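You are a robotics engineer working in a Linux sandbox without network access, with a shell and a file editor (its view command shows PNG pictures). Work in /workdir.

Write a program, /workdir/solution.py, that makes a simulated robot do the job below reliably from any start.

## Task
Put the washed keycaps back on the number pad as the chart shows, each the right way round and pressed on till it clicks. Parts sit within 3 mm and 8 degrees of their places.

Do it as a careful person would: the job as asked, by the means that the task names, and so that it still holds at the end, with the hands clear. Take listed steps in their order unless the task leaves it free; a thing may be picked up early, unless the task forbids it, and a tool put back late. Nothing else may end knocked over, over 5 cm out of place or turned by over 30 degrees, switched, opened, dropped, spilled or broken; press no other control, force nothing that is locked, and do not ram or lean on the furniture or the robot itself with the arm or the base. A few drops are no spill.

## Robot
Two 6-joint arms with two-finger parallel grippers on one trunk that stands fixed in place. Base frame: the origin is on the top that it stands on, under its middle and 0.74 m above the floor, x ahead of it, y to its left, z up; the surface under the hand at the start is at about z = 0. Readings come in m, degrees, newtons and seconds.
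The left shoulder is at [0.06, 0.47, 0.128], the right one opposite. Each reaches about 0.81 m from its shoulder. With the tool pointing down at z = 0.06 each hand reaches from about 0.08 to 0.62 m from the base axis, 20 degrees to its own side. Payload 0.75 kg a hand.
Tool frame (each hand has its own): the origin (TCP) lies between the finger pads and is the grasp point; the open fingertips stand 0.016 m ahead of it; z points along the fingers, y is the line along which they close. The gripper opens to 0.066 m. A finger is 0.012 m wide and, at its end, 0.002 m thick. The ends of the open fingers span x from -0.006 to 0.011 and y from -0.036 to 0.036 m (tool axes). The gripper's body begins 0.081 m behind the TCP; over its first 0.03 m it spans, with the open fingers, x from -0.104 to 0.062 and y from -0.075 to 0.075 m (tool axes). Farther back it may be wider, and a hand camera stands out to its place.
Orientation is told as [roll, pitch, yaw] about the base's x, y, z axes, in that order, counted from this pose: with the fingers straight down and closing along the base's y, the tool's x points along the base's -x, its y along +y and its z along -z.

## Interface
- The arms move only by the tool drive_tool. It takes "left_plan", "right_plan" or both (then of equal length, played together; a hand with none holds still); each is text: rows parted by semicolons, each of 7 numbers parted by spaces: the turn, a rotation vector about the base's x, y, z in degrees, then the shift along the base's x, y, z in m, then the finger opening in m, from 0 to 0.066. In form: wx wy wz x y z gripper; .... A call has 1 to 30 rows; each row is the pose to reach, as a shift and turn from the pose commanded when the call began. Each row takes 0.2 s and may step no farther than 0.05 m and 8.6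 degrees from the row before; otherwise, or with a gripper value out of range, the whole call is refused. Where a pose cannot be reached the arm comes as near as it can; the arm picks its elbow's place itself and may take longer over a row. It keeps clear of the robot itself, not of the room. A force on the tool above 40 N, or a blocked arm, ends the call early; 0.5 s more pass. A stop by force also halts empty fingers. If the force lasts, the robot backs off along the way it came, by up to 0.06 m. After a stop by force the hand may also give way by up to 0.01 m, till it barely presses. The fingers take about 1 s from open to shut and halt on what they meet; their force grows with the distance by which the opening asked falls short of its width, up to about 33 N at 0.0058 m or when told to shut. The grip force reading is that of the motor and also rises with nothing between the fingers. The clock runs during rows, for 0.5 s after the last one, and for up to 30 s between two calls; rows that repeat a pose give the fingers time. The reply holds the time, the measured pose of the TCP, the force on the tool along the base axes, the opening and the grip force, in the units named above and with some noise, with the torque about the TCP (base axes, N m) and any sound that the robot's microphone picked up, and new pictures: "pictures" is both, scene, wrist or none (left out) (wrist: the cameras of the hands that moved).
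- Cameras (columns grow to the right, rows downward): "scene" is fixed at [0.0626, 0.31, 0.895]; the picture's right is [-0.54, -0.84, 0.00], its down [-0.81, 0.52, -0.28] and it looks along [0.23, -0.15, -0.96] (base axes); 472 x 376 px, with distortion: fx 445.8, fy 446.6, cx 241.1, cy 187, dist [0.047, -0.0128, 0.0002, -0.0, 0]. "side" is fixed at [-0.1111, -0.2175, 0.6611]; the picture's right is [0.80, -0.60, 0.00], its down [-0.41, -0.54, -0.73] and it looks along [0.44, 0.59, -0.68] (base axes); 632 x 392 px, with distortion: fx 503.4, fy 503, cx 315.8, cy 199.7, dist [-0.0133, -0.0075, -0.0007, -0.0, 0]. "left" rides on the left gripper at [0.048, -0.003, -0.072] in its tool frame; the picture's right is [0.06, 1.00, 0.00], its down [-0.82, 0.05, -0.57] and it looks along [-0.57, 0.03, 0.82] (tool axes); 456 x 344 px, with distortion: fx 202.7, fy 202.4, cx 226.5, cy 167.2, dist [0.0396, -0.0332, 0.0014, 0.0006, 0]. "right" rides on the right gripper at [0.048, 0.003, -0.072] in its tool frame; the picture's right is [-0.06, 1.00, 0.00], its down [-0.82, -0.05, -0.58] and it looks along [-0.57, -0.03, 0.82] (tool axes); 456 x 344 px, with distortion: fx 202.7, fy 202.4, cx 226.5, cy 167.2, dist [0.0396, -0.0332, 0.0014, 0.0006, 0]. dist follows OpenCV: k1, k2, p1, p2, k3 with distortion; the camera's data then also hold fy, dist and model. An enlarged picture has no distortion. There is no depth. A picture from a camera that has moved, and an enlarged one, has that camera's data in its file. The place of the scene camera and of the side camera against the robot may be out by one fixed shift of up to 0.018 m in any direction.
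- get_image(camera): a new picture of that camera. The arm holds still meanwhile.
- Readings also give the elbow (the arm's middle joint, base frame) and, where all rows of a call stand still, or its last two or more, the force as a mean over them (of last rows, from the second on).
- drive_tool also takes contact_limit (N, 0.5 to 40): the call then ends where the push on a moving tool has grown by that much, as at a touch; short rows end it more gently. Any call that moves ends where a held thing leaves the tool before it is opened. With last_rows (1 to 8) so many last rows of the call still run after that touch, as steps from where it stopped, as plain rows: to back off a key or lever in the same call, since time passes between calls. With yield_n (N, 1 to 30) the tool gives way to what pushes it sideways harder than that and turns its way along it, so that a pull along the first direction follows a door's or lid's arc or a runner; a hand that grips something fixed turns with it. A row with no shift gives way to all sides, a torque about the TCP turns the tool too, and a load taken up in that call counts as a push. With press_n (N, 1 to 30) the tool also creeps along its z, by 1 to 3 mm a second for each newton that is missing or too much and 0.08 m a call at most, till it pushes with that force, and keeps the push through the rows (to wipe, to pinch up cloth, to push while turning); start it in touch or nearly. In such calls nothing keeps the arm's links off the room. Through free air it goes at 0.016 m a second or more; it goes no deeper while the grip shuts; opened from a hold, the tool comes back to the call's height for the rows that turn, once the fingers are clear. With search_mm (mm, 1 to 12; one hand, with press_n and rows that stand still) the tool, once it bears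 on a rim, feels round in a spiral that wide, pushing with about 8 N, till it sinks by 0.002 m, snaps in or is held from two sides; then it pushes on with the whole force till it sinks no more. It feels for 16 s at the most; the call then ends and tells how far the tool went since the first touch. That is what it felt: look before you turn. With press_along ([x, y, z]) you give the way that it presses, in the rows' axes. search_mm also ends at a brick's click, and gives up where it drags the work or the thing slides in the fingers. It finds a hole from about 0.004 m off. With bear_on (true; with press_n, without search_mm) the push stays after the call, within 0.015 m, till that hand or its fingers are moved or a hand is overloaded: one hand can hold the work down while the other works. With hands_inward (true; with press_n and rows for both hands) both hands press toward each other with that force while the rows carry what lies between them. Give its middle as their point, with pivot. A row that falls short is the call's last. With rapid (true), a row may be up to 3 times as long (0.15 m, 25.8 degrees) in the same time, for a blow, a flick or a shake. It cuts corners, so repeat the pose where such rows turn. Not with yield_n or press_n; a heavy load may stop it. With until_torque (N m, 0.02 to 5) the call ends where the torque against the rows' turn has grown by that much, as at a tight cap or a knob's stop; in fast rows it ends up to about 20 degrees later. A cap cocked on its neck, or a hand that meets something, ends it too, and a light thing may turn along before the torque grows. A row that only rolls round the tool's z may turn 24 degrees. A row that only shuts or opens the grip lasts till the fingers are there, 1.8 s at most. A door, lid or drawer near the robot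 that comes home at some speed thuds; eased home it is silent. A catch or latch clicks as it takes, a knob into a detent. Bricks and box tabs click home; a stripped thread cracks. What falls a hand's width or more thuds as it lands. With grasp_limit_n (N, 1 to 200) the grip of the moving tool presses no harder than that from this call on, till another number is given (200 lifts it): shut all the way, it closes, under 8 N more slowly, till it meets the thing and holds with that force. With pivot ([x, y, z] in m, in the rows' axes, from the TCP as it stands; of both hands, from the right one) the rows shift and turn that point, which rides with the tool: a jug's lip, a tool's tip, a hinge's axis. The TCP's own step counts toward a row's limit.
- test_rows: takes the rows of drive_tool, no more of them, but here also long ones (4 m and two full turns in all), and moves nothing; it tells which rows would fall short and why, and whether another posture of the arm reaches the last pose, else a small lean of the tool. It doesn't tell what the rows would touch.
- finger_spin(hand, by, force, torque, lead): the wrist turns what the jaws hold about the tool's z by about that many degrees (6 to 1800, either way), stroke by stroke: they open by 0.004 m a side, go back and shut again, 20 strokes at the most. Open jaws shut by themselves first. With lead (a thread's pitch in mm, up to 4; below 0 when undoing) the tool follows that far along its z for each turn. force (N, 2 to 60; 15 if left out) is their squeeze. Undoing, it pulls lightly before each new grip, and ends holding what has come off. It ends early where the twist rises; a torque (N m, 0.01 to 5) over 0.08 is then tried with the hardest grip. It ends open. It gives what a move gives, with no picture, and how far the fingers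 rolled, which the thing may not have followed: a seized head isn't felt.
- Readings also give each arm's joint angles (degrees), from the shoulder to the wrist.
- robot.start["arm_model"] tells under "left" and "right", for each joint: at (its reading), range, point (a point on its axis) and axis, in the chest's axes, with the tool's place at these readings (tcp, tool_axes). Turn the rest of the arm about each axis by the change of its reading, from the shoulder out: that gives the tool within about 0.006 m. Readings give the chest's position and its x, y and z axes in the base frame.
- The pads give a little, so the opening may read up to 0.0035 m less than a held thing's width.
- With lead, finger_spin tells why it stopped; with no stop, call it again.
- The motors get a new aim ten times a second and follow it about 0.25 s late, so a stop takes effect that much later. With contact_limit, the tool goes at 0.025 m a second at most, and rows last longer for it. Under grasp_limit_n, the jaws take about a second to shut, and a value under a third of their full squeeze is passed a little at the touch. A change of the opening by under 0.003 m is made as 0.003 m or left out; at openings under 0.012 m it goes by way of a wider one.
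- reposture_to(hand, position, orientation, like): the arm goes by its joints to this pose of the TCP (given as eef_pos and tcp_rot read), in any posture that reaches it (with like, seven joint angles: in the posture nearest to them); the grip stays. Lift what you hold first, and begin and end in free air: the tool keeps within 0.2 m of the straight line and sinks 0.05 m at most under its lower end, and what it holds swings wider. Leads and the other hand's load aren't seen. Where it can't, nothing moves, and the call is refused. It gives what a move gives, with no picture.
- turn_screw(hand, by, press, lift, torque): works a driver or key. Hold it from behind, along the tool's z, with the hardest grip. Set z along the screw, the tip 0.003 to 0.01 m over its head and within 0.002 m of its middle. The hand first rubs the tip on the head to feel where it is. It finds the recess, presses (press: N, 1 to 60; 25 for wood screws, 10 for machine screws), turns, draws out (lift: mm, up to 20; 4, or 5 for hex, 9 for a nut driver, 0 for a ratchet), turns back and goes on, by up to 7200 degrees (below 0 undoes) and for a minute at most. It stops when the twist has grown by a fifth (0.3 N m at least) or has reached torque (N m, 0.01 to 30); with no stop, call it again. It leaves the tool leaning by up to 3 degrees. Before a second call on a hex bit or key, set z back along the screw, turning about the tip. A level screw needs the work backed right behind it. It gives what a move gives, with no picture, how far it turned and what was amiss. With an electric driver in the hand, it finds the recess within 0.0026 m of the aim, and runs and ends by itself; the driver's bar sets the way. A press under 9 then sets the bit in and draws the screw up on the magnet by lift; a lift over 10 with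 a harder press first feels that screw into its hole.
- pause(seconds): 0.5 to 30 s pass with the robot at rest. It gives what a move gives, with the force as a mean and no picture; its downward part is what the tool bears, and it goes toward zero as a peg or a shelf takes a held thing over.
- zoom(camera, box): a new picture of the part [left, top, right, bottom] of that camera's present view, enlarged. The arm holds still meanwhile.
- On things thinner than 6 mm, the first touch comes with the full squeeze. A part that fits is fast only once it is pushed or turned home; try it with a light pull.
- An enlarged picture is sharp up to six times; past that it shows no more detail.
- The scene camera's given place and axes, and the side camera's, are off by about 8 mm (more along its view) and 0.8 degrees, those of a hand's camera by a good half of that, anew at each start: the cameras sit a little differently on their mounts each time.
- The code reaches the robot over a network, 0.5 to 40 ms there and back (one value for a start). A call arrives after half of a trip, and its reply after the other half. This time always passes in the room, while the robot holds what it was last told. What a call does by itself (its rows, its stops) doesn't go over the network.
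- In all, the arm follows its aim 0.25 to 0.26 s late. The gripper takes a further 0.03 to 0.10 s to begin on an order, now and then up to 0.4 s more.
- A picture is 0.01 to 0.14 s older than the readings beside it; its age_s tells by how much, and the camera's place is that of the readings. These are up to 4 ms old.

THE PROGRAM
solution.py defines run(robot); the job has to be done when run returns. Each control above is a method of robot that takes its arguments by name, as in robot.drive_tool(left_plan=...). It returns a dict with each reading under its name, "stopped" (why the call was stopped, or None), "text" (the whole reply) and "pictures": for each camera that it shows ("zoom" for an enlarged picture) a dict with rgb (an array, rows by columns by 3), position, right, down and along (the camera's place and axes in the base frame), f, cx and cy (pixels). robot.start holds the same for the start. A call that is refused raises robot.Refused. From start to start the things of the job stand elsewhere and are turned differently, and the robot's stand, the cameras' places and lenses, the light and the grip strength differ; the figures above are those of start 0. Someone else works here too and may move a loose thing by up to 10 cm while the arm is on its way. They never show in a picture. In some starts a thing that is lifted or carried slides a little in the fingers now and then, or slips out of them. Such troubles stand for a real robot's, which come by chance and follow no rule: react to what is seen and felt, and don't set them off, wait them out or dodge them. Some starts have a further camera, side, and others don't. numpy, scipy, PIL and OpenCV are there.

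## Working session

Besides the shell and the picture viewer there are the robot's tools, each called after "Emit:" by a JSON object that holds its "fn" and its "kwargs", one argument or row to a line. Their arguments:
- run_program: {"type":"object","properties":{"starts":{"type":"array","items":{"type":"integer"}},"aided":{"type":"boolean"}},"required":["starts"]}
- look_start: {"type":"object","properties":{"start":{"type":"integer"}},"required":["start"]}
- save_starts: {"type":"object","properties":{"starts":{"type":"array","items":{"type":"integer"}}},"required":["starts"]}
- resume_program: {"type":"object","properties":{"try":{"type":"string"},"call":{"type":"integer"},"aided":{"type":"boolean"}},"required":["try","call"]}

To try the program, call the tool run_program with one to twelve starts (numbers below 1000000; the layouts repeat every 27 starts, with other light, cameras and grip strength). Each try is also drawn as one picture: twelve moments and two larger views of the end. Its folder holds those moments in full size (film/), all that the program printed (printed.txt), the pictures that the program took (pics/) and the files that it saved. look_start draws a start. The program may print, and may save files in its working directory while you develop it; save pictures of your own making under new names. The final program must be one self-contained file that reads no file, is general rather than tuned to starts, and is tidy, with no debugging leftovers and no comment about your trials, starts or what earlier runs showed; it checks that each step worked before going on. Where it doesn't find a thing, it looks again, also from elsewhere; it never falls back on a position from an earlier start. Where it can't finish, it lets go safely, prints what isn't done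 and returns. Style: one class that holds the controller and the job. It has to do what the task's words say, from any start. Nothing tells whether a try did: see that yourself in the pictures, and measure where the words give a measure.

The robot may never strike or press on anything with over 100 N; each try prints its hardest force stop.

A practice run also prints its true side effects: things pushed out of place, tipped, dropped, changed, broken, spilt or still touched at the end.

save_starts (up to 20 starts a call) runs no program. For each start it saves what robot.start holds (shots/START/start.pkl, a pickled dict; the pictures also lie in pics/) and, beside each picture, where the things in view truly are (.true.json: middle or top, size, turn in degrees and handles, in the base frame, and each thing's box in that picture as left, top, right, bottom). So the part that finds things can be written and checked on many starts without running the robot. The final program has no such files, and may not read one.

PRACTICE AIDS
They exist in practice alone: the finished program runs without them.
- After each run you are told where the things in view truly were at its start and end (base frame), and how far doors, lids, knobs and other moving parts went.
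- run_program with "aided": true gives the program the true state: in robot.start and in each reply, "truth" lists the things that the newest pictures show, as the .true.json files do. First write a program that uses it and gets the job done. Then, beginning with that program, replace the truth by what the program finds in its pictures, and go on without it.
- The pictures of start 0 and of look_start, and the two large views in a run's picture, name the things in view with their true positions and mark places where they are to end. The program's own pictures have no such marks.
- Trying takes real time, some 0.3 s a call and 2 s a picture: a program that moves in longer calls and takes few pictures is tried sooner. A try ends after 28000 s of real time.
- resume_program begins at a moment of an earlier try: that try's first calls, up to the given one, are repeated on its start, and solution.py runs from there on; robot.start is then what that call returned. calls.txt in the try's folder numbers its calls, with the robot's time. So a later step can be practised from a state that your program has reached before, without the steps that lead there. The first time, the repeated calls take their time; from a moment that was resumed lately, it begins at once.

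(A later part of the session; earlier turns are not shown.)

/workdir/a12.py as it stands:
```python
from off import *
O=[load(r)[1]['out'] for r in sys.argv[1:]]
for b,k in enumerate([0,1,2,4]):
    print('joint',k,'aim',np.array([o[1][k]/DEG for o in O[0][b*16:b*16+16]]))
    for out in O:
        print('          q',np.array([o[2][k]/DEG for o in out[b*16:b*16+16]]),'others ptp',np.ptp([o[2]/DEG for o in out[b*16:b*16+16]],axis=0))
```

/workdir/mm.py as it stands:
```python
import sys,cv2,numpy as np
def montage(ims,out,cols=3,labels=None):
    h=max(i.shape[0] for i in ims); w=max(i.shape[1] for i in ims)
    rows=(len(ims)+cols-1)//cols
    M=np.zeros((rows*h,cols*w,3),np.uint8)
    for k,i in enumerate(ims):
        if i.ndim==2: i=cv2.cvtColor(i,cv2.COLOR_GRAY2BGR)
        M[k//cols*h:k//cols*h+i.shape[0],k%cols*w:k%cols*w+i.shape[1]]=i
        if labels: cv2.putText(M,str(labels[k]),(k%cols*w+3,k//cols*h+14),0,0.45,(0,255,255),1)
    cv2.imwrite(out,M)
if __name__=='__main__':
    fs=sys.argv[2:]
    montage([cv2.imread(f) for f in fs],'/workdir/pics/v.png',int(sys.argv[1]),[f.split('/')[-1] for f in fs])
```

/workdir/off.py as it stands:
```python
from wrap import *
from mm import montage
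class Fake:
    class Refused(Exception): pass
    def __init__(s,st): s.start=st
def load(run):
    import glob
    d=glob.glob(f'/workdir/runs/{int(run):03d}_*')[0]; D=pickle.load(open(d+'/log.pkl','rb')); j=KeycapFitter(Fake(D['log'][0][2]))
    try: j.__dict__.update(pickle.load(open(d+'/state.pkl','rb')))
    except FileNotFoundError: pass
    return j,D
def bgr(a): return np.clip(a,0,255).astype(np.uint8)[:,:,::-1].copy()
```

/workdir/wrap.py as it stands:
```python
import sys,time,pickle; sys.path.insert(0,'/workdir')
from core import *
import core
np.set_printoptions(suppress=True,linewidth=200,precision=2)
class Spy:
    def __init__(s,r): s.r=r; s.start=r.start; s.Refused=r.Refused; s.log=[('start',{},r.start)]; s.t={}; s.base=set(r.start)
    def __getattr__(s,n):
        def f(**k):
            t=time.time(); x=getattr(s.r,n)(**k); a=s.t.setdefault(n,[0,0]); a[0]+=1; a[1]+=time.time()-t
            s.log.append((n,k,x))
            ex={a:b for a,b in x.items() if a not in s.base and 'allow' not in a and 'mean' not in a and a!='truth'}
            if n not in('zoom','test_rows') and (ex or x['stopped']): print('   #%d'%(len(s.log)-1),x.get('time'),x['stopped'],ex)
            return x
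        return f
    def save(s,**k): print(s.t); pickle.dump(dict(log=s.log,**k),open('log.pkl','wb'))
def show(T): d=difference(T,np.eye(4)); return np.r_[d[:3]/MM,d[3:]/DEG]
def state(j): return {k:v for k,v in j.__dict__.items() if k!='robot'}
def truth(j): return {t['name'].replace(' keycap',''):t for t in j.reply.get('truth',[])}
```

Emit:
{"fn": "run_program", "kwargs": {
  "starts": [1,2,3],
  "aided": true
}}

```text
start 1: the program ran to its end; ended at 50 s after 66 calls; force stops 0; side effects: none; picture: runs/008_start1/film.png
truly, at the start (base frame, m): number pad middle [0.305, 0.25, 0.011], turned -90.0 degrees; num keycap middle [0.106, 0.35, 0.006], turned 83.0 degrees; slash keycap middle [0.316, 0.352, 0.006], turned -143.0 degrees; star keycap middle [0.267, 0.133, 0.006], turned -124.0 degrees; minus keycap middle [0.169, 0.231, 0.006], turned -86.0 degrees; seven keycap middle [0.184, 0.171, 0.006], turned 46.0 degrees; eight keycap middle [0.199, 0.27, 0.006], turned -110.0 degrees; nine keycap middle [0.144, 0.278, 0.006], turned -114.0 degrees; plus keycap middle [0.449, 0.233, 0.006], turned 57.0 degrees; four keycap middle [0.243, 0.422, 0.006], turned 80.0 degrees; five keycap middle [0.369, 0.083, 0.006], turned 143.0 degrees; six keycap middle [0.321, 0.141, 0.006], turned 97.0 degrees; one keycap middle [0.268, 0.355, 0.006], turned -62.0 degrees; two keycap middle [0.096, 0.138, 0.006], turned -164.0 degrees; three keycap middle [0.284, 0.177, 0.006], turned 12.0 degrees; enter keycap middle [0.409, 0.33, 0.006], turned -161.0 degrees
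truly, at the end (base frame, m): number pad middle [0.305, 0.25, 0.011], turned -90.0 degrees; num keycap middle [0.106, 0.35, 0.006], turned 83.0 degrees; slash keycap middle [0.316, 0.352, 0.006], turned -143.0 degrees; star keycap middle [0.267, 0.133, 0.006], turned -124.0 degrees; minus keycap middle [0.169, 0.231, 0.006], turned -86.0 degrees; seven keycap middle [0.184, 0.171, 0.006], turned 46.0 degrees; eight keycap middle [0.199, 0.27, 0.006], turned -110.0 degrees; nine keycap middle [0.144, 0.278, 0.006], turned -114.0 degrees; plus keycap middle [0.449, 0.233, 0.006], turned 57.0 degrees; four keycap middle [0.243, 0.422, 0.006], turned 80.0 degrees; five keycap middle [0.369, 0.083, 0.006], turned 143.0 degrees; six keycap middle [0.321, 0.141, 0.006], turned 97.0 degrees; one keycap middle [0.268, 0.355, 0.006], turned -62.0 degrees; two keycap middle [0.096, 0.138, 0.006], turned -164.0 degrees; three keycap middle [0.284, 0.177, 0.006], turned 12.0 degrees; enter keycap middle [0.409, 0.33, 0.006], turned -161.0 degrees
{'test_rows': [1, 0.30342793464660645], 'drive_tool': [65, 45.48307681083679]}

start 2: the program ran to its end; ended at 52 s after 66 calls; force stops 0; side effects: none; picture: runs/008_start2/film.png
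truly, at the start (base frame, m): number pad middle [0.255, 0.15, 0.011], turned -90.0 degrees; num keycap middle [0.108, 0.276, 0.006], turned -138.0 degrees; slash keycap middle [0.37, 0.194, 0.006], turned -54.0 degrees; star keycap middle [0.428, -0.057, 0.006], turned -133.0 degrees; minus keycap middle [0.105, 0.146, 0.006], turned -69.0 degrees; seven keycap middle [0.187, 0.028, 0.006], turned -109.0 degrees; eight keycap middle [0.14, 0.205, 0.006], turned -101.0 degrees; nine keycap middle [0.134, 0.352, 0.006], turned 90.0 degrees; plus keycap middle [0.435, 0.158, 0.006], turned 121.0 degrees; four keycap middle [0.19, 0.342, 0.006], turned -29.0 degrees; five keycap middle [0.362, 0.018, 0.006], turned -56.0 degrees; six keycap middle [0.297, 0.054, 0.006], turned -108.0 degrees; one keycap middle [0.3, 0.275, 0.006], turned 17.0 degrees; two keycap middle [0.186, -0.061, 0.006], turned 108.0 degrees; three keycap middle [0.227, 0.033, 0.006], turned -23.0 degrees; enter keycap middle [0.384, 0.328, 0.006], turned -16.0 degrees
truly, at the end (base frame, m): number pad middle [0.255, 0.15, 0.011], turned -90.0 degrees; num keycap middle [0.108, 0.276, 0.006], turned -138.0 degrees; slash keycap middle [0.37, 0.194, 0.006], turned -54.0 degrees; star keycap middle [0.428, -0.057, 0.006], turned -133.0 degrees; minus keycap middle [0.105, 0.146, 0.006], turned -69.0 degrees; seven keycap middle [0.187, 0.028, 0.006], turned -109.0 degrees; eight keycap middle [0.14, 0.205, 0.006], turned -101.0 degrees; nine keycap middle [0.134, 0.352, 0.006], turned 90.0 degrees; plus keycap middle [0.435, 0.158, 0.006], turned 121.0 degrees; four keycap middle [0.19, 0.342, 0.006], turned -29.0 degrees; five keycap middle [0.362, 0.018, 0.006], turned -56.0 degrees;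 six keycap middle [0.297, 0.054, 0.006], turned -108.0 degrees; one keycap middle [0.3, 0.275, 0.006], turned 17.0 degrees; two keycap middle [0.186, -0.061, 0.006], turned 108.0 degrees; three keycap middle [0.227, 0.033, 0.006], turned -23.0 degrees; enter keycap middle [0.384, 0.328, 0.006], turned -16.0 degrees
{'test_rows': [1, 0.24283409118652344], 'drive_tool': [65, 48.62203764915466]}

start 3: the program ran to its end; ended at 54 s after 67 calls; force stops 0; side effects: none; picture: runs/008_start3/film.png
truly, at the start (base frame, m): number pad middle [0.255, 0.15, 0.011], turned -90.0 degrees; num keycap middle [0.043, 0.323, 0.006], turned 100.0 degrees; slash keycap middle [0.343, 0.253, 0.006], turned -101.0 degrees; star keycap middle [0.281, -0.064, 0.006], turned -110.0 degrees; minus keycap middle [0.174, 0.245, 0.006], turned -59.0 degrees; seven keycap middle [0.074, 0.049, 0.006], turned 8.0 degrees; eight keycap middle [0.193, 0.321, 0.006], turned -102.0 degrees; nine keycap middle [0.102, 0.224, 0.006], turned -152.0 degrees; plus keycap middle [0.358, 0.025, 0.006], turned 117.0 degrees; four keycap middle [0.249, 0.435, 0.006], turned -4.0 degrees; five keycap middle [0.387, 0.079, 0.006], turned 166.0 degrees; six keycap middle [0.183, 0.072, 0.006], turned -32.0 degrees; one keycap middle [0.395, 0.172, 0.006], turned 121.0 degrees; two keycap middle [0.153, 0.024, 0.006], turned 177.0 degrees; three keycap middle [0.237, 0.041, 0.006], turned -3.0 degrees; enter keycap middle [0.367, 0.303, 0.006], turned -105.0 degrees
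truly, at the end (base frame, m): number pad middle [0.255, 0.15, 0.011], turned -90.0 degrees; num keycap middle [0.043, 0.323, 0.006], turned 100.0 degrees; slash keycap middle [0.343, 0.253, 0.006], turned -101.0 degrees; star keycap middle [0.281, -0.064, 0.006], turned -110.0 degrees; minus keycap middle [0.174, 0.245, 0.006], turned -59.0 degrees; seven keycap middle [0.074, 0.049, 0.006], turned 8.0 degrees; eight keycap middle [0.193, 0.321, 0.006], turned -102.0 degrees; nine keycap middle [0.102, 0.224, 0.006], turned -152.0 degrees; plus keycap middle [0.358, 0.025, 0.006], turned 117.0 degrees; four keycap middle [0.249, 0.435, 0.006], turned -4.0 degrees; five keycap middle [0.387, 0.079, 0.006], turned 166.0 degrees; six keycap middle [0.183, 0.072, 0.006], turned -32.0 degrees; one keycap middle [0.395, 0.172, 0.006], turned 121.0 degrees; two keycap middle [0.153, 0.024, 0.006], turned 177.0 degrees; three keycap middle [0.237, 0.041, 0.006], turned -3.0 degrees; enter keycap middle [0.367, 0.303, 0.006], turned -105.0 degrees
{'drive_tool': [66, 50.0446560382843], 'test_rows': [1, 0.1519608497619629]}
```

```bash
cd /workdir; python3 a12.py 8 9 10
```

```text
Traceback (most recent call last):
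  File "/workdir/a12.py", line 2, in <module>
    O=[load(r)[1]['out'] for r in sys.argv[1:]]
       ~~~~^^^
  File "/workdir/off.py", line 8, in load
    d=glob.glob(f'/workdir/runs/{int(run):03d}_*')[0]; D=pickle.load(open(d+'/log.pkl','rb')); j=KeycapFitter(Fake(D['log'][0][2]))
      ~~~~~~~~~~~~~~~~~~~~~~~~~~~~~~~~~~~~~~~~~~~~^^^
IndexError: list index out of range
```

```bash
cd /workdir; python3 - <<'E'
s=open('off.py').read()
s=s.replace("d=glob.glob(f'/workdir/runs/{int(run):03d}_*')[0];","a,_,b=str(run).partition('_'); d=glob.glob(f'/workdir/runs/{int(a):03d}_'+('start'+b if b else '*'))[0];")
open('off.py','w').write(s)
E
python3 a12.py 8_1 8_2 8_3
```

```text
joint 0 aim [ 1.5  1.7  1.7  1.4  1.1  0.8  0.5  0.2 -0.1 -0.4 -0.4 -0.1  0.2  0.5  0.8  0. ]
          q [1.64 1.69 1.65 1.68 1.56 1.23 0.86 0.67 0.34 0.07 0.07 0.07 0.19 0.51 0.85 0.3 ] others ptp [1.62 0.12 0.46 0.18 0.24 0.37]
          q [1.53 1.66 1.7  1.7  1.27 1.3  0.96 0.61 0.45 0.09 0.08 0.05 0.26 0.6  0.75 0.66] others ptp [1.65 0.16 0.4  0.31 0.6  0.56]
          q [ 1.74  1.88  1.9   1.9   1.72  1.34  1.    0.61  0.43  0.08 -0.03 -0.02  0.44  0.51  0.81  0.4 ] others ptp [1.93 0.23 0.25 0.17 0.17 0.37]
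joint 1 aim [ 1.5  1.7  1.7  1.4  1.1  0.8  0.5  0.2 -0.1 -0.4 -0.4 -0.1  0.2  0.5  0.8  0. ]
          q [0.96 1.37 1.38 1.38 1.38 1.35 1.31 1.07 0.88 0.38 0.34 0.37 0.35 0.33 0.37 0.31] others ptp [0.14 1.07 0.19 0.2  0.42 0.22]
          q [ 0.68  0.84  0.93  0.91  0.9   0.94  0.89  0.65  0.54  0.15  0.08  0.03  0.02 -0.02  0.1   0.12] others ptp [0.19 0.96 0.17 0.17 0.49 0.28]
          q [0.69 0.74 0.74 0.76 0.76 0.72 0.72 0.73 0.43 0.11 0.04 0.01 0.07 0.07 0.07 0.05] others ptp [0.05 0.74 0.16 0.25 0.37 0.43]
joint 2 aim [ 1.5  1.7  1.7  1.4  1.1  0.8  0.5  0.2 -0.1 -0.4 -0.4 -0.1  0.2  0.5  0.8  0. ]
          q [1.7  1.79 1.81 1.76 1.81 1.67 1.29 0.9  0.58 0.48 0.47 0.5  0.51 0.5  0.94 0.76] others ptp [0.2  0.1  1.34 0.19 0.34 0.32]
          q [1.6  1.94 1.9  1.96 1.93 1.8  1.2  1.07 0.67 0.61 0.63 0.57 0.61 0.53 0.68 0.67] others ptp [0.09 0.18 1.43 0.17 0.5  0.61]
          q [1.42 1.45 1.48 1.5  1.5  1.44 1.34 0.87 0.46 0.47 0.42 0.47 0.44 0.5  0.68 0.68] others ptp [0.13 0.13 1.07 0.29 0.34 0.43]
joint 4 aim [ 1.5  1.7  1.7  1.4  1.1  0.8  0.5  0.2 -0.1 -0.4 -0.4 -0.1  0.2  0.5  0.8  0. ]
          q [ 1.29  1.29  1.31  1.31  1.34  0.92  0.93  0.63 -0.17 -0.15 -0.14 -0.2   0.25  0.27  0.66  0.29] others ptp [0.22 0.09 0.17 0.23 1.54 0.41]
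          q [ 1.38  1.57  1.5   1.52  1.55  1.17  1.05  0.53  0.56 -0.07 -0.14 -0.2  -0.22  0.37  0.39  0.26] others ptp [0.07 0.1  0.27 0.21 1.79 0.26]
          q [ 1.25  1.28  1.3   1.47  1.5   1.22  1.18  0.81  0.44  0.02  0.05  0.05 -0.01  0.54  0.54  0.47] others ptp [0.1  0.12 0.29 0.27 1.51 0.36]
```

```bash
cd /workdir && ls && cat build.sh && cat src/00_head.py src/01_const.py src/10_geom.py
```

```text
__pycache__
a1.py
a10.py
a11.py
a12.py
a2.py
a3.py
a4.py
a5.py
a6.py
a7.py
a8.py
a9.py
build.sh
cal1.pkl
core.py
dev.py
mm.py
mont.py
off.py
pics
runs
shots
solution.py
src
start0
wrap.py
cd /workdir; cat src/*.py > core.py; python3 -c "import core"
"""Puts the keycaps back on the number pad, with the left arm and its hand camera.

The arm first calibrates itself on the pad's switches. Each cap is then found by its blue bar, read by its legend,
picked up, measured in the fingers, set on its stem, pressed home and checked. Lengths are in m, angles in rad, and a
pose is a 4 x 4 matrix in the base frame. A cap's frame lies in the middle of its top face and the pad's on the table
under the middle of its keys, both with x to the right and y to the back. The hand's frame has the tool's axes and
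lies between the very ends of the fingers.
"""
import base64
import itertools
import zlib
from types import SimpleNamespace

import cv2
import numpy as np
from numpy.linalg import inv, norm
from scipy.optimize import least_squares
from scipy.spatial.transform import Rotation

MM = 0.001
DEG = np.pi / 180

# The chart: column and row of each key's middle, and its width and depth, all in key pitches.
CHART = {
    'num': (0, 0, 1, 1), 'slash': (1, 0, 1, 1), 'star': (2, 0, 1, 1), 'minus': (3, 0, 1, 1),
    'seven': (0, 1, 1, 1), 'eight': (1, 1, 1, 1), 'nine': (2, 1, 1, 1), 'plus': (3, 1.5, 1, 2),
    'four': (0, 2, 1, 1), 'five': (1, 2, 1, 1), 'six': (2, 2, 1, 1),
    'one': (0, 3, 1, 1), 'two': (1, 3, 1, 1), 'three': (2, 3, 1, 1), 'enter': (3, 3.5, 1, 2),
    'zero': (0.5, 4, 2, 1), 'dot': (2, 4, 1, 1),
}
PITCH = 19.05 * MM
CAP_WIDTH = 18 * MM
CAP_HEIGHT = 11.8 * MM
SLIDER_WIDTH = 7.4 * MM     # the red square under a switch's stem
SLIDER_Z = 17.6 * MM
STEM_Z = 21.2 * MM
SITES = {name: np.array([(col - 1.5) * PITCH, (2 - row) * PITCH, 0]) for name, (col, row, _, _) in CHART.items()}
RED_OUTLINE = np.array(
    [[a * SLIDER_WIDTH / 2, b * SLIDER_WIDTH / 2, SLIDER_Z] for a in (-1, 1) for b in (-1, 1)]
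    + [[a * u * MM, b * v * MM, STEM_Z] for a in (-1, 1) for b in (-1, 1) for u, v in ((2, 0.6), (0.6, 2))])

JOINTS = [0, 1, 3, 4, 5, 6]     # of the seven readings, those that are real joints
DOWN = np.diag([-1.0, 1, -1, 1])
FINGER_END = 10 * MM            # width of the edge in which a finger ends
TRAVEL_Z = 0.06                 # fingertips this high carry a cap over everything on the mat
CHART_LEAN = 27 * DEG
# Edges of the gripper in the tool frame: x, half width in y, z (mm).
GRIPPER_OUTLINE = [(11, 20, 10), (-6, 20, 10), (22, 32, -30), (-22, 32, -30), (28, 45, -65), (-30, 45, -65),
                   (62, 18, -58), (62, 18, -90), (25, 75, -81), (-25, 75, -81), (25, 75, -115), (-25, 75, -115),
                   (-104, 32, -85), (-125, 32, -125), (40, 40, -150), (-60, 40, -150), (40, 45, -220), (-40, 45, -220)]
# Views of the pad: the hand's swing, tilt and roll (degrees), the pad's bearing in the picture, and its distance.
CALIBRATION_VIEWS = [(0, -15, 0, 0, 0.2), (-50, 18, 10, 0.3, 0.17), (-100, -12, -14, 0, 0.25), (-150, 15, 0, -0.35, 0.18),
                     (-140, -15, 12, 0.2, 0.19), (-80, 0, 18, 0, 0.17), (-20, 22, -12, -0.4, 0.28), (20, 0, 0, 0, 0.16),
                     (60, -15, 15, 0.4, 0.24), (110, 20, -10, 0, 0.17), (155, -10, 0, 0.35, 0.2), (140, 15, 15, 0, 0.27),
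                     (80, 0, -20, -0.2, 0.18), (10, 22, 8, 0, 0.18)]


def shift(x=0.0, y=0.0, z=0.0):
    pose = np.eye(4)
    pose[:3, 3] = x, y, z
    return pose


def turn(x=0.0, y=0.0, z=0.0):
    pose = np.eye(4)
    pose[:3, :3] = cv2.Rodrigues(np.array([x, y, z], float))[0]
    return pose


def motion(six):
    """A pose from a shift and a rotation vector."""
    return shift(*six[:3]) @ turn(*six[3:])


def flat(x, y, yaw, z=0.0):
    return shift(x, y, z) @ turn(z=yaw)


def yaw_of(pose):
    return np.arctan2(pose[1, 0], pose[0, 0])


def difference(goal, pose):
    """Shift and rotation vector, in base axes, that take a pose to the goal."""
    return np.r_[goal[:3, 3] - pose[:3, 3], Rotation.from_matrix(goal[:3, :3] @ pose[:3, :3].T).as_rotvec()]


def carry(pose, points):
    return np.asarray(points, float) @ pose[:3, :3].T + pose[:3, 3]


def project(view, points, camera=None):
    """Pixels at which a view shows points; camera stands in for the view's own pose."""
    seen = carry(inv(view.camera if camera is None else camera), points)
    return seen[..., :2] / np.maximum(seen[..., 2:], 1e-3) * view.f + view.centre


def on_level(view, pixels, z):
    """Points at height z that a view shows at these pixels."""
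    pixels = np.atleast_2d(pixels)
    rays = np.c_[(pixels - view.centre) / view.f, np.ones(len(pixels))] @ view.camera[:3, :3].T
    return view.camera[:3, 3] + rays * (z - view.camera[2, 3]) / np.minimum(rays[:, 2:], -1e-3)


def rectify(view, image, plane, size, step, fill=0):
    """The image as seen square on to a plane: size (columns, rows) samples round its origin, y upward."""
    grid = np.array([[step, 0, -step * (size[0] - 1) / 2], [0, -step, step * (size[1] - 1) / 2], [0, 0, 0], [0, 0, 1]])
    lens = np.array([[view.f, 0, view.centre[0], 0], [0, view.f, view.centre[1], 0], [0, 0, 1, 0]])
    return cv2.warpPerspective(image, lens @ inv(view.camera) @ plane @ grid, tuple(size),
                               flags=cv2.INTER_LINEAR | cv2.WARP_INVERSE_MAP, borderValue=fill)


def blur(image, sigma):
    return cv2.GaussianBlur(image, (0, 0), sigma, borderType=cv2.BORDER_REFLECT)


class KeycapFitter:
    """The controller and the job. A step that cannot be done raises RuntimeError."""

    def __init__(self, robot):
        self.robot = robot
        self.reply = robot.start
        self.arms = {side: self.read_arm_model(side) for side in ('left', 'right')}
        self.arm = self.arms['left']
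        self.lens = robot.start['pictures']['left']
        axes = np.column_stack([self.lens[key] for key in ('right', 'down', 'along')])
        camera = motion(np.r_[self.lens['position'], Rotation.from_matrix(axes).as_rotvec()])
        self.mount = inv(self.read_tool('left')) @ camera
        self.errors = np.zeros(21)          # joint zeros, base pose, bias of the read orientation, camera pose
        self.tips = shift(3.5 * MM, 0, 15.6 * MM)
        self.q = self.read_joints()         # where the joints are
        self.aim = self.q.copy()            # where they were last told to be
        self.sag = np.zeros(6)              # aim - q in the middle of each joint's friction band
        self.band = np.full(6, 0.5 * DEG)   # half the width of that band
        self.opening = 0.066
        self.chart_x = 0.46                 # foot of the chart and place of the wall, cautious till the mat is seen
        self.wall_y = 0.555
        self.pad = None
        self.loose = {}                     # pose of each cap that lies on the table
        self.seated = {}                    # pose, on the pad, of each cap that is home
```

```bash
cd /workdir && cat src/20_arm.py
```

```text
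    # ------------------------------------------------------------------ arm model

    def read_arm_model(self, side):
        model = self.robot.start['arm_model'][side]
        chest = np.array(self.robot.start['chest position'])
        axes = np.array(model['axis'])[JOINTS]
        rotation = Rotation.from_matrix(np.transpose(model['tool_axes'])).as_rotvec()
        return SimpleNamespace(zero=np.array(model['at'])[JOINTS] * DEG, limits=np.array(model['range'])[JOINTS] * DEG,
                               points=np.array(model['point'])[JOINTS] + chest, axes=axes / norm(axes, axis=1)[:, None],
                               tool=motion(np.r_[model['tcp'] + chest, rotation]))

    def read_tool(self, side):
        rotation = Rotation.from_euler('xyz', self.reply[side + '_tcp_rot'], degrees=True).as_rotvec()
        return motion(np.r_[self.reply[side + '_eef_pos'], rotation]) @ DOWN

    def read_joints(self):
        """The joints, worked out from the tool's reading, which is finer than their own."""
        coarse = np.array(self.reply['left_joint angles'])[JOINTS] * DEG
        fine = self.solve(self.tool, self.read_tool('left'), coarse)
        return coarse if fine is None else fine

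    def links(self, q, side='left'):
        """How far each link has moved from its place in the arm model."""
        arm, moved = self.arms[side], [np.eye(4)]
        for point, axis, angle in zip(arm.points, arm.axes, q - arm.zero):
            swing = turn(*axis * angle)
            swing[:3, 3] = point - swing[:3, :3] @ point
            moved.append(moved[-1] @ swing)
        return np.array(moved[1:])

    def tool(self, q, side='left'):
        """The tool's pose as the robot reads it."""
        return self.links(q, side)[-1] @ self.arms[side].tool

    def true_tool(self, q, errors):
        pose = motion(errors[6:12]) @ self.tool(q + errors[:6])
        pose[:3, :3] = turn(*errors[12:15])[:3, :3] @ pose[:3, :3]
        return pose

    def hand(self, q=None):
        return self.true_tool(self.q if q is None else q, self.errors) @ self.tips

    def camera(self, q, errors=None):
        errors = self.errors if errors is None else errors
        return self.true_tool(q, errors) @ self.mount @ motion(errors[15:])

    def jacobian(self, q, point):
        links = self.links(q)
        axes = np.einsum('nij,nj->ni', links[:, :3, :3], self.arm.axes)
        points = np.einsum('nij,nj->ni', links[:, :3, :3], self.arm.points) + links[:, :3, 3]
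        return np.vstack([np.cross(axes, point - points).T, axes.T])

    def solve(self, model, goal, q):
        """Joints near q at which model(joints) is the goal, or None."""
        for _ in range(25):
            pose = model(q)
            miss = difference(goal, pose)
            if np.abs(miss).max() < 1e-5:
                return q
            jacobian = self.jacobian(q, pose[:3, 3])
            step = np.linalg.solve(jacobian.T @ jacobian + 1e-6 * np.eye(6), jacobian.T @ miss)
            q = q + step * min(1, 0.5 / np.abs(step).max())
        return None

    def joints_for(self, hand):
        """Joints for a pose of the hand, or None. The elbow stays bent, as the readings hold only then."""
        reach = hand[:3, 3] - 0.2 * hand[:3, 2] - self.arm.points[1]
        if norm(reach) > 0.6:
            return None
        q = np.array([np.arctan2(reach[1], reach[0]) * self.arm.axes[0, 2], 0, 1.7, 0, 1.44, 0])
        guess = self.hand(q)
        left = inv(guess) @ hand
        roll_sign = np.sign(self.jacobian(q, guess[:3, 3])[3:, 5] @ guess[:3, 2])
        q[5] = roll_sign * np.arctan2(left[1, 0] - left[0, 1], left[0, 0] + left[1, 1])
        q = self.solve(self.hand, hand, q)
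        if q is None:
            return None
        q[5] = (q[5] + np.pi) % (2 * np.pi) - np.pi
        inside = np.all(q > self.arm.limits[:, 0] + 5 * DEG) and np.all(q < self.arm.limits[:, 1] - 5 * DEG)
        return q if inside and q[2] > 30 * DEG and q[4] > 15 * DEG else None

    def clearance(self, q):
        """Least distance of the gripper and the elbow from the chart, the wall, the post and the arm's own base."""
        outline = np.array([[x, y, z] for x, half, z in GRIPPER_OUTLINE for y in (-half, 0, half)]) * MM
        x, y, z = carry(self.true_tool(q, self.errors), outline).T
        shoulder = self.arm.points[1]
        elbow_y = shoulder[1] + (0.3 * np.sin(q[1]) - 0.025) * np.sin(q[0] * self.arm.axes[0, 2])
        return min(np.min((self.chart_x - x) * np.cos(CHART_LEAN) + z * np.sin(CHART_LEAN)),
                   self.wall_y - max(y.max(), elbow_y + 0.045 * abs(np.cos(q[0]))),
                   np.min(np.hypot(np.maximum(x, 0), y) - np.where(z < 0.08, 0.048, 0.036)),
                   np.min(np.hypot(x - shoulder[0], y - shoulder[1]) - 0.075))

    # ------------------------------------------------------------------ motion

    def plan_text(self, start, poses, opening):
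        rows = [difference(pose, start) for pose in poses]
        return '; '.join(' '.join(f'{v:.5f}' for v in (*row[3:] / DEG, *row[:3], opening)) for row in rows)

    def send(self, aims):
        """Plays joint aims, one a row. Returns the replies' text."""
        text = ''
        for first in range(0, len(aims), 30):
            rows = aims[first:first + 30]
            plan = self.plan_text(self.tool(self.aim), map(self.tool, rows), self.opening)
            self.reply = self.robot.drive_tool(left_plan=plan)
            self.q, self.aim = self.read_joints(), rows[-1]
            text += self.reply['text']
            if self.reply['stopped'] or 'out of reach' in self.reply['text']:
                self.aim = self.q + self.sag
                raise RuntimeError('the arm was held up: ' + (self.reply['stopped'] or 'out of reach'))
        return text

    def rows_through(self, corners, stride, side='left'):
        """Joint aims along straight lines between the corners, which start and end gently."""
        rows = []
        for a, b in zip(corners, corners[1:]):
            poses = [self.tool(a + (b - a) * s, side) for s in np.linspace(0, 1, 9)]
            steps = np.array([difference(*pair) for pair in zip(poses[1:], poses)])
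            length = 8 * max(norm(steps[:, :3], axis=1).max() / stride, norm(steps[:, 3:], axis=1).max() / (8 * DEG))
            speeds = np.r_[0.5, np.ones(int(length)), 0.5, 0.15]
            rows += [a + (b - a) * s for s in np.cumsum(speeds) / speeds.sum()]
        return rows

    def glide(self, path, stride=0.03, rest=1):
        """Moves the joints through a path, each aimed as far beyond its goal as its friction holds it back."""
        corners, before, lead = [self.aim], self.q, self.aim - self.q - self.sag
        for goal in path:
            travel = goal - before
            lead = np.where(np.abs(travel) > 0.02 * DEG, np.sign(travel) * self.band,
                            np.clip(lead, -0.7 * self.band, 0.7 * self.band))
            corners.append(goal + self.sag + lead)
            before = goal
        rows = self.rows_through(corners, stride)
        text = self.send(rows + rows[-1:] * rest)
        slid = np.sign(travel) * (self.q - (goal - travel)) > 0.1 * DEG
        short = np.sign(travel) * (goal - self.q) > 0
        telling = (np.abs(travel) > 0.02 * DEG) & (slid | short)
        self.sag = np.clip(self.sag + np.where(telling, goal - self.q, 0), -4 * DEG, 4 * DEG)
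        return text

    def reachable(self, path):
        """Whether the robot itself lets the arm go through a path."""
        corners = [self.aim] + [q + self.sag for q in path]
        rows = [a + (b - a) * s for a, b in zip(corners, corners[1:]) for s in np.linspace(0, 1, 30 // len(path) + 1)[1:]]
        plan = self.plan_text(self.tool(self.aim), map(self.tool, rows), self.opening)
        return 'fall short' not in self.robot.test_rows(left_plan=plan)['text']

    def route(self, goal):
        """A free path to the joints: straight, or by way of the open middle of the bench. None if there is none."""
        def over_bench(q, azimuth=None):
            return np.array([np.clip(q[0], 25 * DEG, 65 * DEG) if azimuth is None else azimuth,
                             -2 * DEG, 113 * DEG, 0, 69 * DEG, q[5]])

        low = min(self.hand()[2, 3], self.hand(goal)[2, 3], TRAVEL_Z) - 4 * MM
        tight = min(self.clearance(self.q), self.clearance(goal), 15 * MM) - 3 * MM
        here, there = over_bench(self.q), over_bench(goal)
        for path in ([goal], [(here + there) / 2, goal], [here, there, goal],
                     [over_bench(self.q, 45 * DEG), over_bench(goal, 45 * DEG), goal]):
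            samples = [a + (b - a) * s for a, b in zip([self.q] + path, path) for s in np.linspace(0, 1, 16)]
            room = min(self.clearance(q) for q in samples)
            if room >= tight and min(self.hand(q)[2, 3] for q in samples) >= low and self.reachable(path):
                return path
        return None

    def travel(self, goal):
        path = self.route(goal)
        if path is not None:
            self.glide(path, rest=2)
        return path is not None

    def settle(self, goal, within, tries=6, stride=0.008):
        """Takes the hand straight to a pose nearby and trims its place. Returns what is left of the shift."""
        hand = self.hand()
        way = difference(goal, hand)
        q = self.solve(self.hand, goal, self.q)
        if q is None:
            raise RuntimeError('a pose is out of reach')
        self.glide([q], stride)
        for _ in range(tries):
            miss = difference(goal, self.hand())
            if np.all(np.abs(miss[:3]) < within) and norm(miss[3:]) < 1 * DEG:
                break
            jacobian = self.jacobian(self.q + self.errors[:6], goal[:3, 3])
            if norm(miss[3:]) < 0.7 * DEG:
                step = np.r_[np.linalg.solve(jacobian[:3, :3], miss[:3]), np.zeros(3)]
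            else:
                step = np.linalg.solve(jacobian, miss)
            self.glide([self.q + step], stride, rest=0)
        return difference(goal, self.hand())[:3]

    def set_opening(self, opening, rows=4):
        self.opening = opening
        return self.send([self.aim] * rows)

    def park_right_arm(self):
        """Swings the right arm over to its own side if it stands over the mat."""
        here = self.arms['right'].zero
        if self.reply['right_eef_pos'][1] < -0.35:
            return
        raised = np.array([here[0], 0, 85 * DEG, 0, 95 * DEG, here[5]])
        rows = self.rows_through([here, raised, raised * [0, 1, 1, 1, 1, 0]], 0.04, 'right')
        for first in range(0, len(rows), 30):
            poses = [self.tool(q, 'right') for q in [here] + rows[first:first + 30]]
            self.reply = self.robot.drive_tool(right_plan=self.plan_text(poses[0], poses[1:], 0.066))
            here = rows[first:first + 30][-1]
        if self.reply['right_eef_pos'][1] > -0.3:
            raise RuntimeError('the right arm did not get out of the way')

    def measure_friction(self):
        """Rocks all joints to and fro to find the band within which each stays where it is."""
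        middle, lags = self.aim, []
        for sign in (1, -1):
            rows = self.rows_through([self.aim, middle + sign * 4 * DEG * np.array([1, 1, -1, 1, 1, 1])], 0.01)
            self.send(rows + rows[-1:])
            lags.append(self.aim - self.q)
        self.sag, self.band = (lags[0] + lags[1]) / 2, np.abs(lags[0] - lags[1]) / 2
```

```bash
cd /workdir && cat src/30_look.py src/99_tail.py wrap.py off.py mm.py solution.py
```

```text
    # ------------------------------------------------------------------ pictures

    def full_view(self, q):
        """What the hand camera would take in at these joints, without the picture."""
        return SimpleNamespace(camera=self.camera(q), f=self.lens['f'], centre=np.array([self.lens['cx'], self.lens['cy']]))

    def snap(self, point=None, span=0.0):
        """An enlarged picture that spans so many metres round a point, or the whole view."""
        size = np.array(self.lens['rgb'].shape[1::-1])
        corner, box = np.zeros(2), size
        if point is not None:
            view = self.full_view(self.q)
            pixels = view.f * span / carry(inv(view.camera), point)[2]
            box = size * np.clip(pixels / size[1], 1 / 6, 1)
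            corner = np.clip(project(view, point) - box / 2, 0, size - box)
        reply = self.robot.zoom(camera='left', box=[int(round(v)) for v in (*corner, *corner + box)])
        picture = reply['pictures']['zoom']
        return SimpleNamespace(rgb=picture['rgb'].astype(np.float32), f=picture['f'], q=self.q.copy(),
                               centre=np.array([picture['cx'], picture['cy']]), camera=self.camera(self.q))

    def viewpoint(self, point, distance, yaw, tilt=10 * DEG, roll=0.0, aside=0.0):
        """Joints at which the camera sees a point from that distance, clear of the fingers; or None."""
        hand = turn(z=yaw) @ turn(y=tilt) @ turn(x=roll) @ DOWN
        camera = hand @ inv(self.hand()) @ self.camera(self.q)
        ray = np.array([aside, -0.46, 1])
        hand[:3, 3] = point - carry(camera, ray / norm(ray) * distance)
        q = self.joints_for(hand) if hand[2, 3] > TRAVEL_Z else None
        return q if q is not None and self.clearance(q) > 15 * MM else None

    def look_at(self, point, distance, span, attempt=0):
        """Brings the camera over a point and takes a picture. Later attempts look from other sides."""
        yaw = yaw_of(self.hand() @ DOWN) + attempt * 100 * DEG
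        choices = itertools.product((0, 30, -30, 60, -60, 90, -90, 120, -120, 150, -150, 180), (10, -5, 25, -20, 40))
        for swing, tilt in sorted(choices, key=lambda c: abs(c[0]) + 5 * abs(c[1] - 10)):
            q = self.viewpoint(point, distance, yaw + swing * DEG, tilt * DEG)
            if q is not None and self.travel(q):
                return self.snap(point, span)
        return None

    # ------------------------------------------------------------------ the pad

    @staticmethod
    def red_spots(view):
        """Middles, in pixels, of the red patches that have the size of a switch's slider."""
        red, green, blue = cv2.split(blur(view.rgb, 0.7))
        excess = red - green - np.abs(green - blue)
        reach = int(view.f * 0.01 / view.camera[2, 3]) * 2 + 1
        peak = cv2.dilate(excess, np.ones((reach, reach), np.uint8))
        mask = (excess > 0.4 * peak) & (excess > 12) & (excess > 0.17 * red)
        spots = []
        for contour in cv2.findContours(mask.astype(np.uint8), cv2.RETR_EXTERNAL, cv2.CHAIN_APPROX_SIMPLE)[0]:
            pixels = contour[:, 0]
            if np.any(pixels.min(0) == 0) or np.any(pixels.max(0) + 1 == mask.shape[::-1]):
                continue
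            rim = pixels[:, None] + np.array([[0.4, 0], [-0.4, 0], [0, 0.4], [0, -0.4]])
            hull = cv2.convexHull(rim.reshape(-1, 2).astype(np.float32))[:, 0]
            area = cv2.contourArea((on_level(view, hull, SLIDER_Z)[:, :2] / SLIDER_WIDTH).astype(np.float32))
            moments = cv2.moments(hull)
            if 0.5 < area < 1.8:
                spots.append([moments['m10'] / moments['m00'], moments['m01'] / moments['m00'], area])
        spots = np.reshape(spots, (-1, 3))
        return spots[spots[:, 2] > 0.8 * np.median(spots[:, 2]), :2] if len(spots) else spots[:, :2]

    @staticmethod
    def stem_bias(view, pad, name):
        """How far the stem, seen aslant, draws a red patch's middle off that of the slider (pixels)."""
        outline = project(view, carry(pad, SITES[name] + RED_OUTLINE))
        moments = cv2.moments(cv2.convexHull(outline.astype(np.float32)))
        middle = project(view, carry(pad, SITES[name] + [0, 0, SLIDER_Z]))
        return np.array([moments['m10'], moments['m01']]) / moments['m00'] - middle

    def match_switches(self, view):
        """Lays the pattern of the bare switches over the red patches. Returns the pad's pose and {key: pixel}."""
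        pixels = self.red_spots(view)
        names = [name for name in CHART if name not in self.seated]
        spots = on_level(view, pixels, SLIDER_Z) @ [1, 1j, 0]
        sites = np.reshape([SITES[name] for name in names], (-1, 3)) @ [1, 1j, 0]
        trials = [((b - a) / (t - s), a - s * (b - a) / (t - s))
                  for a, b in itertools.combinations(spots, 2) if abs(abs(b - a) / PITCH - 1) < 0.2
                  for s, t in itertools.permutations(sites, 2) if abs(t - s) < 1.01 * PITCH]
        if not trials:
            return None, {}
        laid = np.array([sites * spin + origin for spin, origin in trials])
        gaps = np.abs(laid[:, :, None] - spots)
        best = np.exp(-(gaps.min(2) / (4 * MM)) ** 2).sum(1).argmax()
        spin, origin = trials[best]
        pad = flat(origin.real, origin.imag, np.angle(spin))
        return pad, {name: pixels[gap.argmin()] - self.stem_bias(view, pad, name)
                     for name, gap in zip(names, gaps[best]) if gap.min() < 4 * MM}

    # ------------------------------------------------------------------ calibration

    def adjust(self, sightings):
        """Fits the arm's errors and the pad's pose to all views of the switches."""
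        spread = np.r_[1 * DEG, 1 * DEG, 1 * DEG, [4 * DEG] * 3, [5 * MM] * 3, [0.3 * DEG] * 3,
                       [0.2 * DEG] * 3, [4 * MM] * 3, [0.5 * DEG] * 3]

        def misses(values):
            errors, pad = values[:-3], flat(*values[-3:])
            parts = [0.3 * errors / spread]
            for view, found in sightings:
                points = carry(pad, [SITES[name] + [0, 0, SLIDER_Z] for name in found])
                pixels = project(view, points, self.camera(view.q, errors))
                parts.append((pixels - list(found.values())).ravel() * 200 / view.f)
            return np.concatenate(parts)

        fit = least_squares(misses, np.r_[self.errors, self.pad[:2, 3], yaw_of(self.pad)], loss='soft_l1', f_scale=0.5,
                            x_scale=np.r_[spread, 0.01, 0.01, 0.05], max_nfev=20)
        self.errors, self.pad = fit.x[:-3], flat(*fit.x[-3:])
        return np.median(np.abs(fit.fun[len(spread):])) * MM

    def overview(self):
        """Wide pictures of the bench from high up, taken one by one as they are asked for."""
        for azimuth, roll in ((45, 45), (45, 135), (25, -45), (65, 0), (45, -120)):
            if self.travel(np.array([azimuth, -5, 98, 0, 92, roll]) * DEG):
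                yield self.snap()

    def find_bare_pad(self, wide_views):
        """Goes to where the wide pictures show the most red specks, until all switches are made out there."""
        places = []
        for view in wide_views:
            spots = on_level(view, self.red_spots(view), SLIDER_Z)
            for spot in spots:
                near = spots[norm(spots - spot, axis=1) < 0.06]
                places.append((len(near), near.mean(0)))
        places.sort(key=lambda place: -place[0])
        for attempt, (_, place) in enumerate(places[:40:5]):
            view = self.look_at(place, 0.26, 0.17, attempt)
            pad, found = self.match_switches(view) if view else (None, {})
            if len(found) >= len(CHART) - 1:
                self.pad = pad
                return view, found
        raise RuntimeError('the number pad is nowhere to be seen')

    def calibrate(self):
        """Finds the pad, and from many views of it how far the arm and its camera are from their readings."""
        wide_views = list(itertools.islice(self.overview(), 4))
        self.measure_friction()
        sightings = [self.find_bare_pad(wide_views)]
        self.adjust(sightings)
        toward = self.pad[:2, 3] - self.arm.points[1, :2]
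        for swing, tilt, roll, aside, distance in CALIBRATION_VIEWS:
            middle = carry(self.pad, [0, 0, SLIDER_Z])
            yaw = np.arctan2(toward[1], toward[0]) + swing * DEG
            for share in (1, 0.5, 0):
                q = self.viewpoint(middle, distance, yaw, (10 + share * tilt) * DEG, share * roll * DEG, share * aside)
                if q is not None and self.travel(q):
                    view = self.snap(middle, 0.115)
                    pad, found = self.match_switches(view)
                    if len(found) >= 13 and norm(difference(pad, self.pad)[3:]) < 15 * DEG:
                        sightings.append((view, found))
                        residue = self.adjust(sightings)
                    break
        if len(sightings) < 6 or residue > 0.6 * MM:
            raise RuntimeError('the arm could not be calibrated on the pad')
        self.wide_views, self.sightings, self.residue = wide_views, sightings, residue


def run(robot):
    KeycapFitter(robot).run()
import sys,time,pickle; sys.path.insert(0,'/workdir')
from core import *
import core
np.set_printoptions(suppress=True,linewidth=200,precision=2)
class Spy:
    def __init__(s,r): s.r=r; s.start=r.start; s.Refused=r.Refused; s.log=[('start',{},r.start)]; s.t={}; s.base=set(r.start)
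    def __getattr__(s,n):
        def f(**k):
            t=time.time(); x=getattr(s.r,n)(**k); a=s.t.setdefault(n,[0,0]); a[0]+=1; a[1]+=time.time()-t
            s.log.append((n,k,x))
            ex={a:b for a,b in x.items() if a not in s.base and 'allow' not in a and 'mean' not in a and a!='truth'}
            if n not in('zoom','test_rows') and (ex or x['stopped']): print('   #%d'%(len(s.log)-1),x.get('time'),x['stopped'],ex)
            return x
        return f
    def save(s,**k): print(s.t); pickle.dump(dict(log=s.log,**k),open('log.pkl','wb'))
def show(T): d=difference(T,np.eye(4)); return np.r_[d[:3]/MM,d[3:]/DEG]
def state(j): return {k:v for k,v in j.__dict__.items() if k!='robot'}
def truth(j): return {t['name'].replace(' keycap',''):t for t in j.reply.get('truth',[])}
from wrap import *
from mm import montage
class Fake:
    class Refused(Exception): pass
    def __init__(s,st): s.start=st
def load(run):
    import glob
    a,_,b=str(run).partition('_'); d=glob.glob(f'/workdir/runs/{int(a):03d}_'+('start'+b if b else '*'))[0]; D=pickle.load(open(d+'/log.pkl','rb')); j=KeycapFitter(Fake(D['log'][0][2]))
    try: j.__dict__.update(pickle.load(open(d+'/state.pkl','rb')))
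    except FileNotFoundError: pass
    return j,D
def bgr(a): return np.clip(a,0,255).astype(np.uint8)[:,:,::-1].copy()
import sys,cv2,numpy as np
def montage(ims,out,cols=3,labels=None):
    h=max(i.shape[0] for i in ims); w=max(i.shape[1] for i in ims)
    rows=(len(ims)+cols-1)//cols
    M=np.zeros((rows*h,cols*w,3),np.uint8)
    for k,i in enumerate(ims):
        if i.ndim==2: i=cv2.cvtColor(i,cv2.COLOR_GRAY2BGR)
        M[k//cols*h:k//cols*h+i.shape[0],k%cols*w:k%cols*w+i.shape[1]]=i
        if labels: cv2.putText(M,str(labels[k]),(k%cols*w+3,k//cols*h+14),0,0.45,(0,255,255),1)
    cv2.imwrite(out,M)
if __name__=='__main__':
    fs=sys.argv[2:]
    montage([cv2.imread(f) for f in fs],'/workdir/pics/v.png',int(sys.argv[1]),[f.split('/')[-1] for f in fs])
import sys; sys.path.insert(0,'/workdir')
from wrap import *
def run(robot):
    r=Spy(robot); j=KeycapFitter(r); out=[]
    j.park_right_arm()
    j.travel(j.joints_for(flat(.3,.2,0,.08)@DOWN)); a0=j.aim.copy()
    def go(a,n=1): j.send([a]*n); out.append((j.reply['time'],j.aim-a0,j.q-a0,j.reply['left_ft_force']))
    for k in [0,1,2,4]:
        e=np.eye(6)[k]*DEG
        for s in [1.5,1.7,1.7,1.4,1.1,.8,.5,.2,-.1,-.4,-.4,-.1,.2,.5,.8,0]: go(a0+e*s)
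    r.save(out=out)
```

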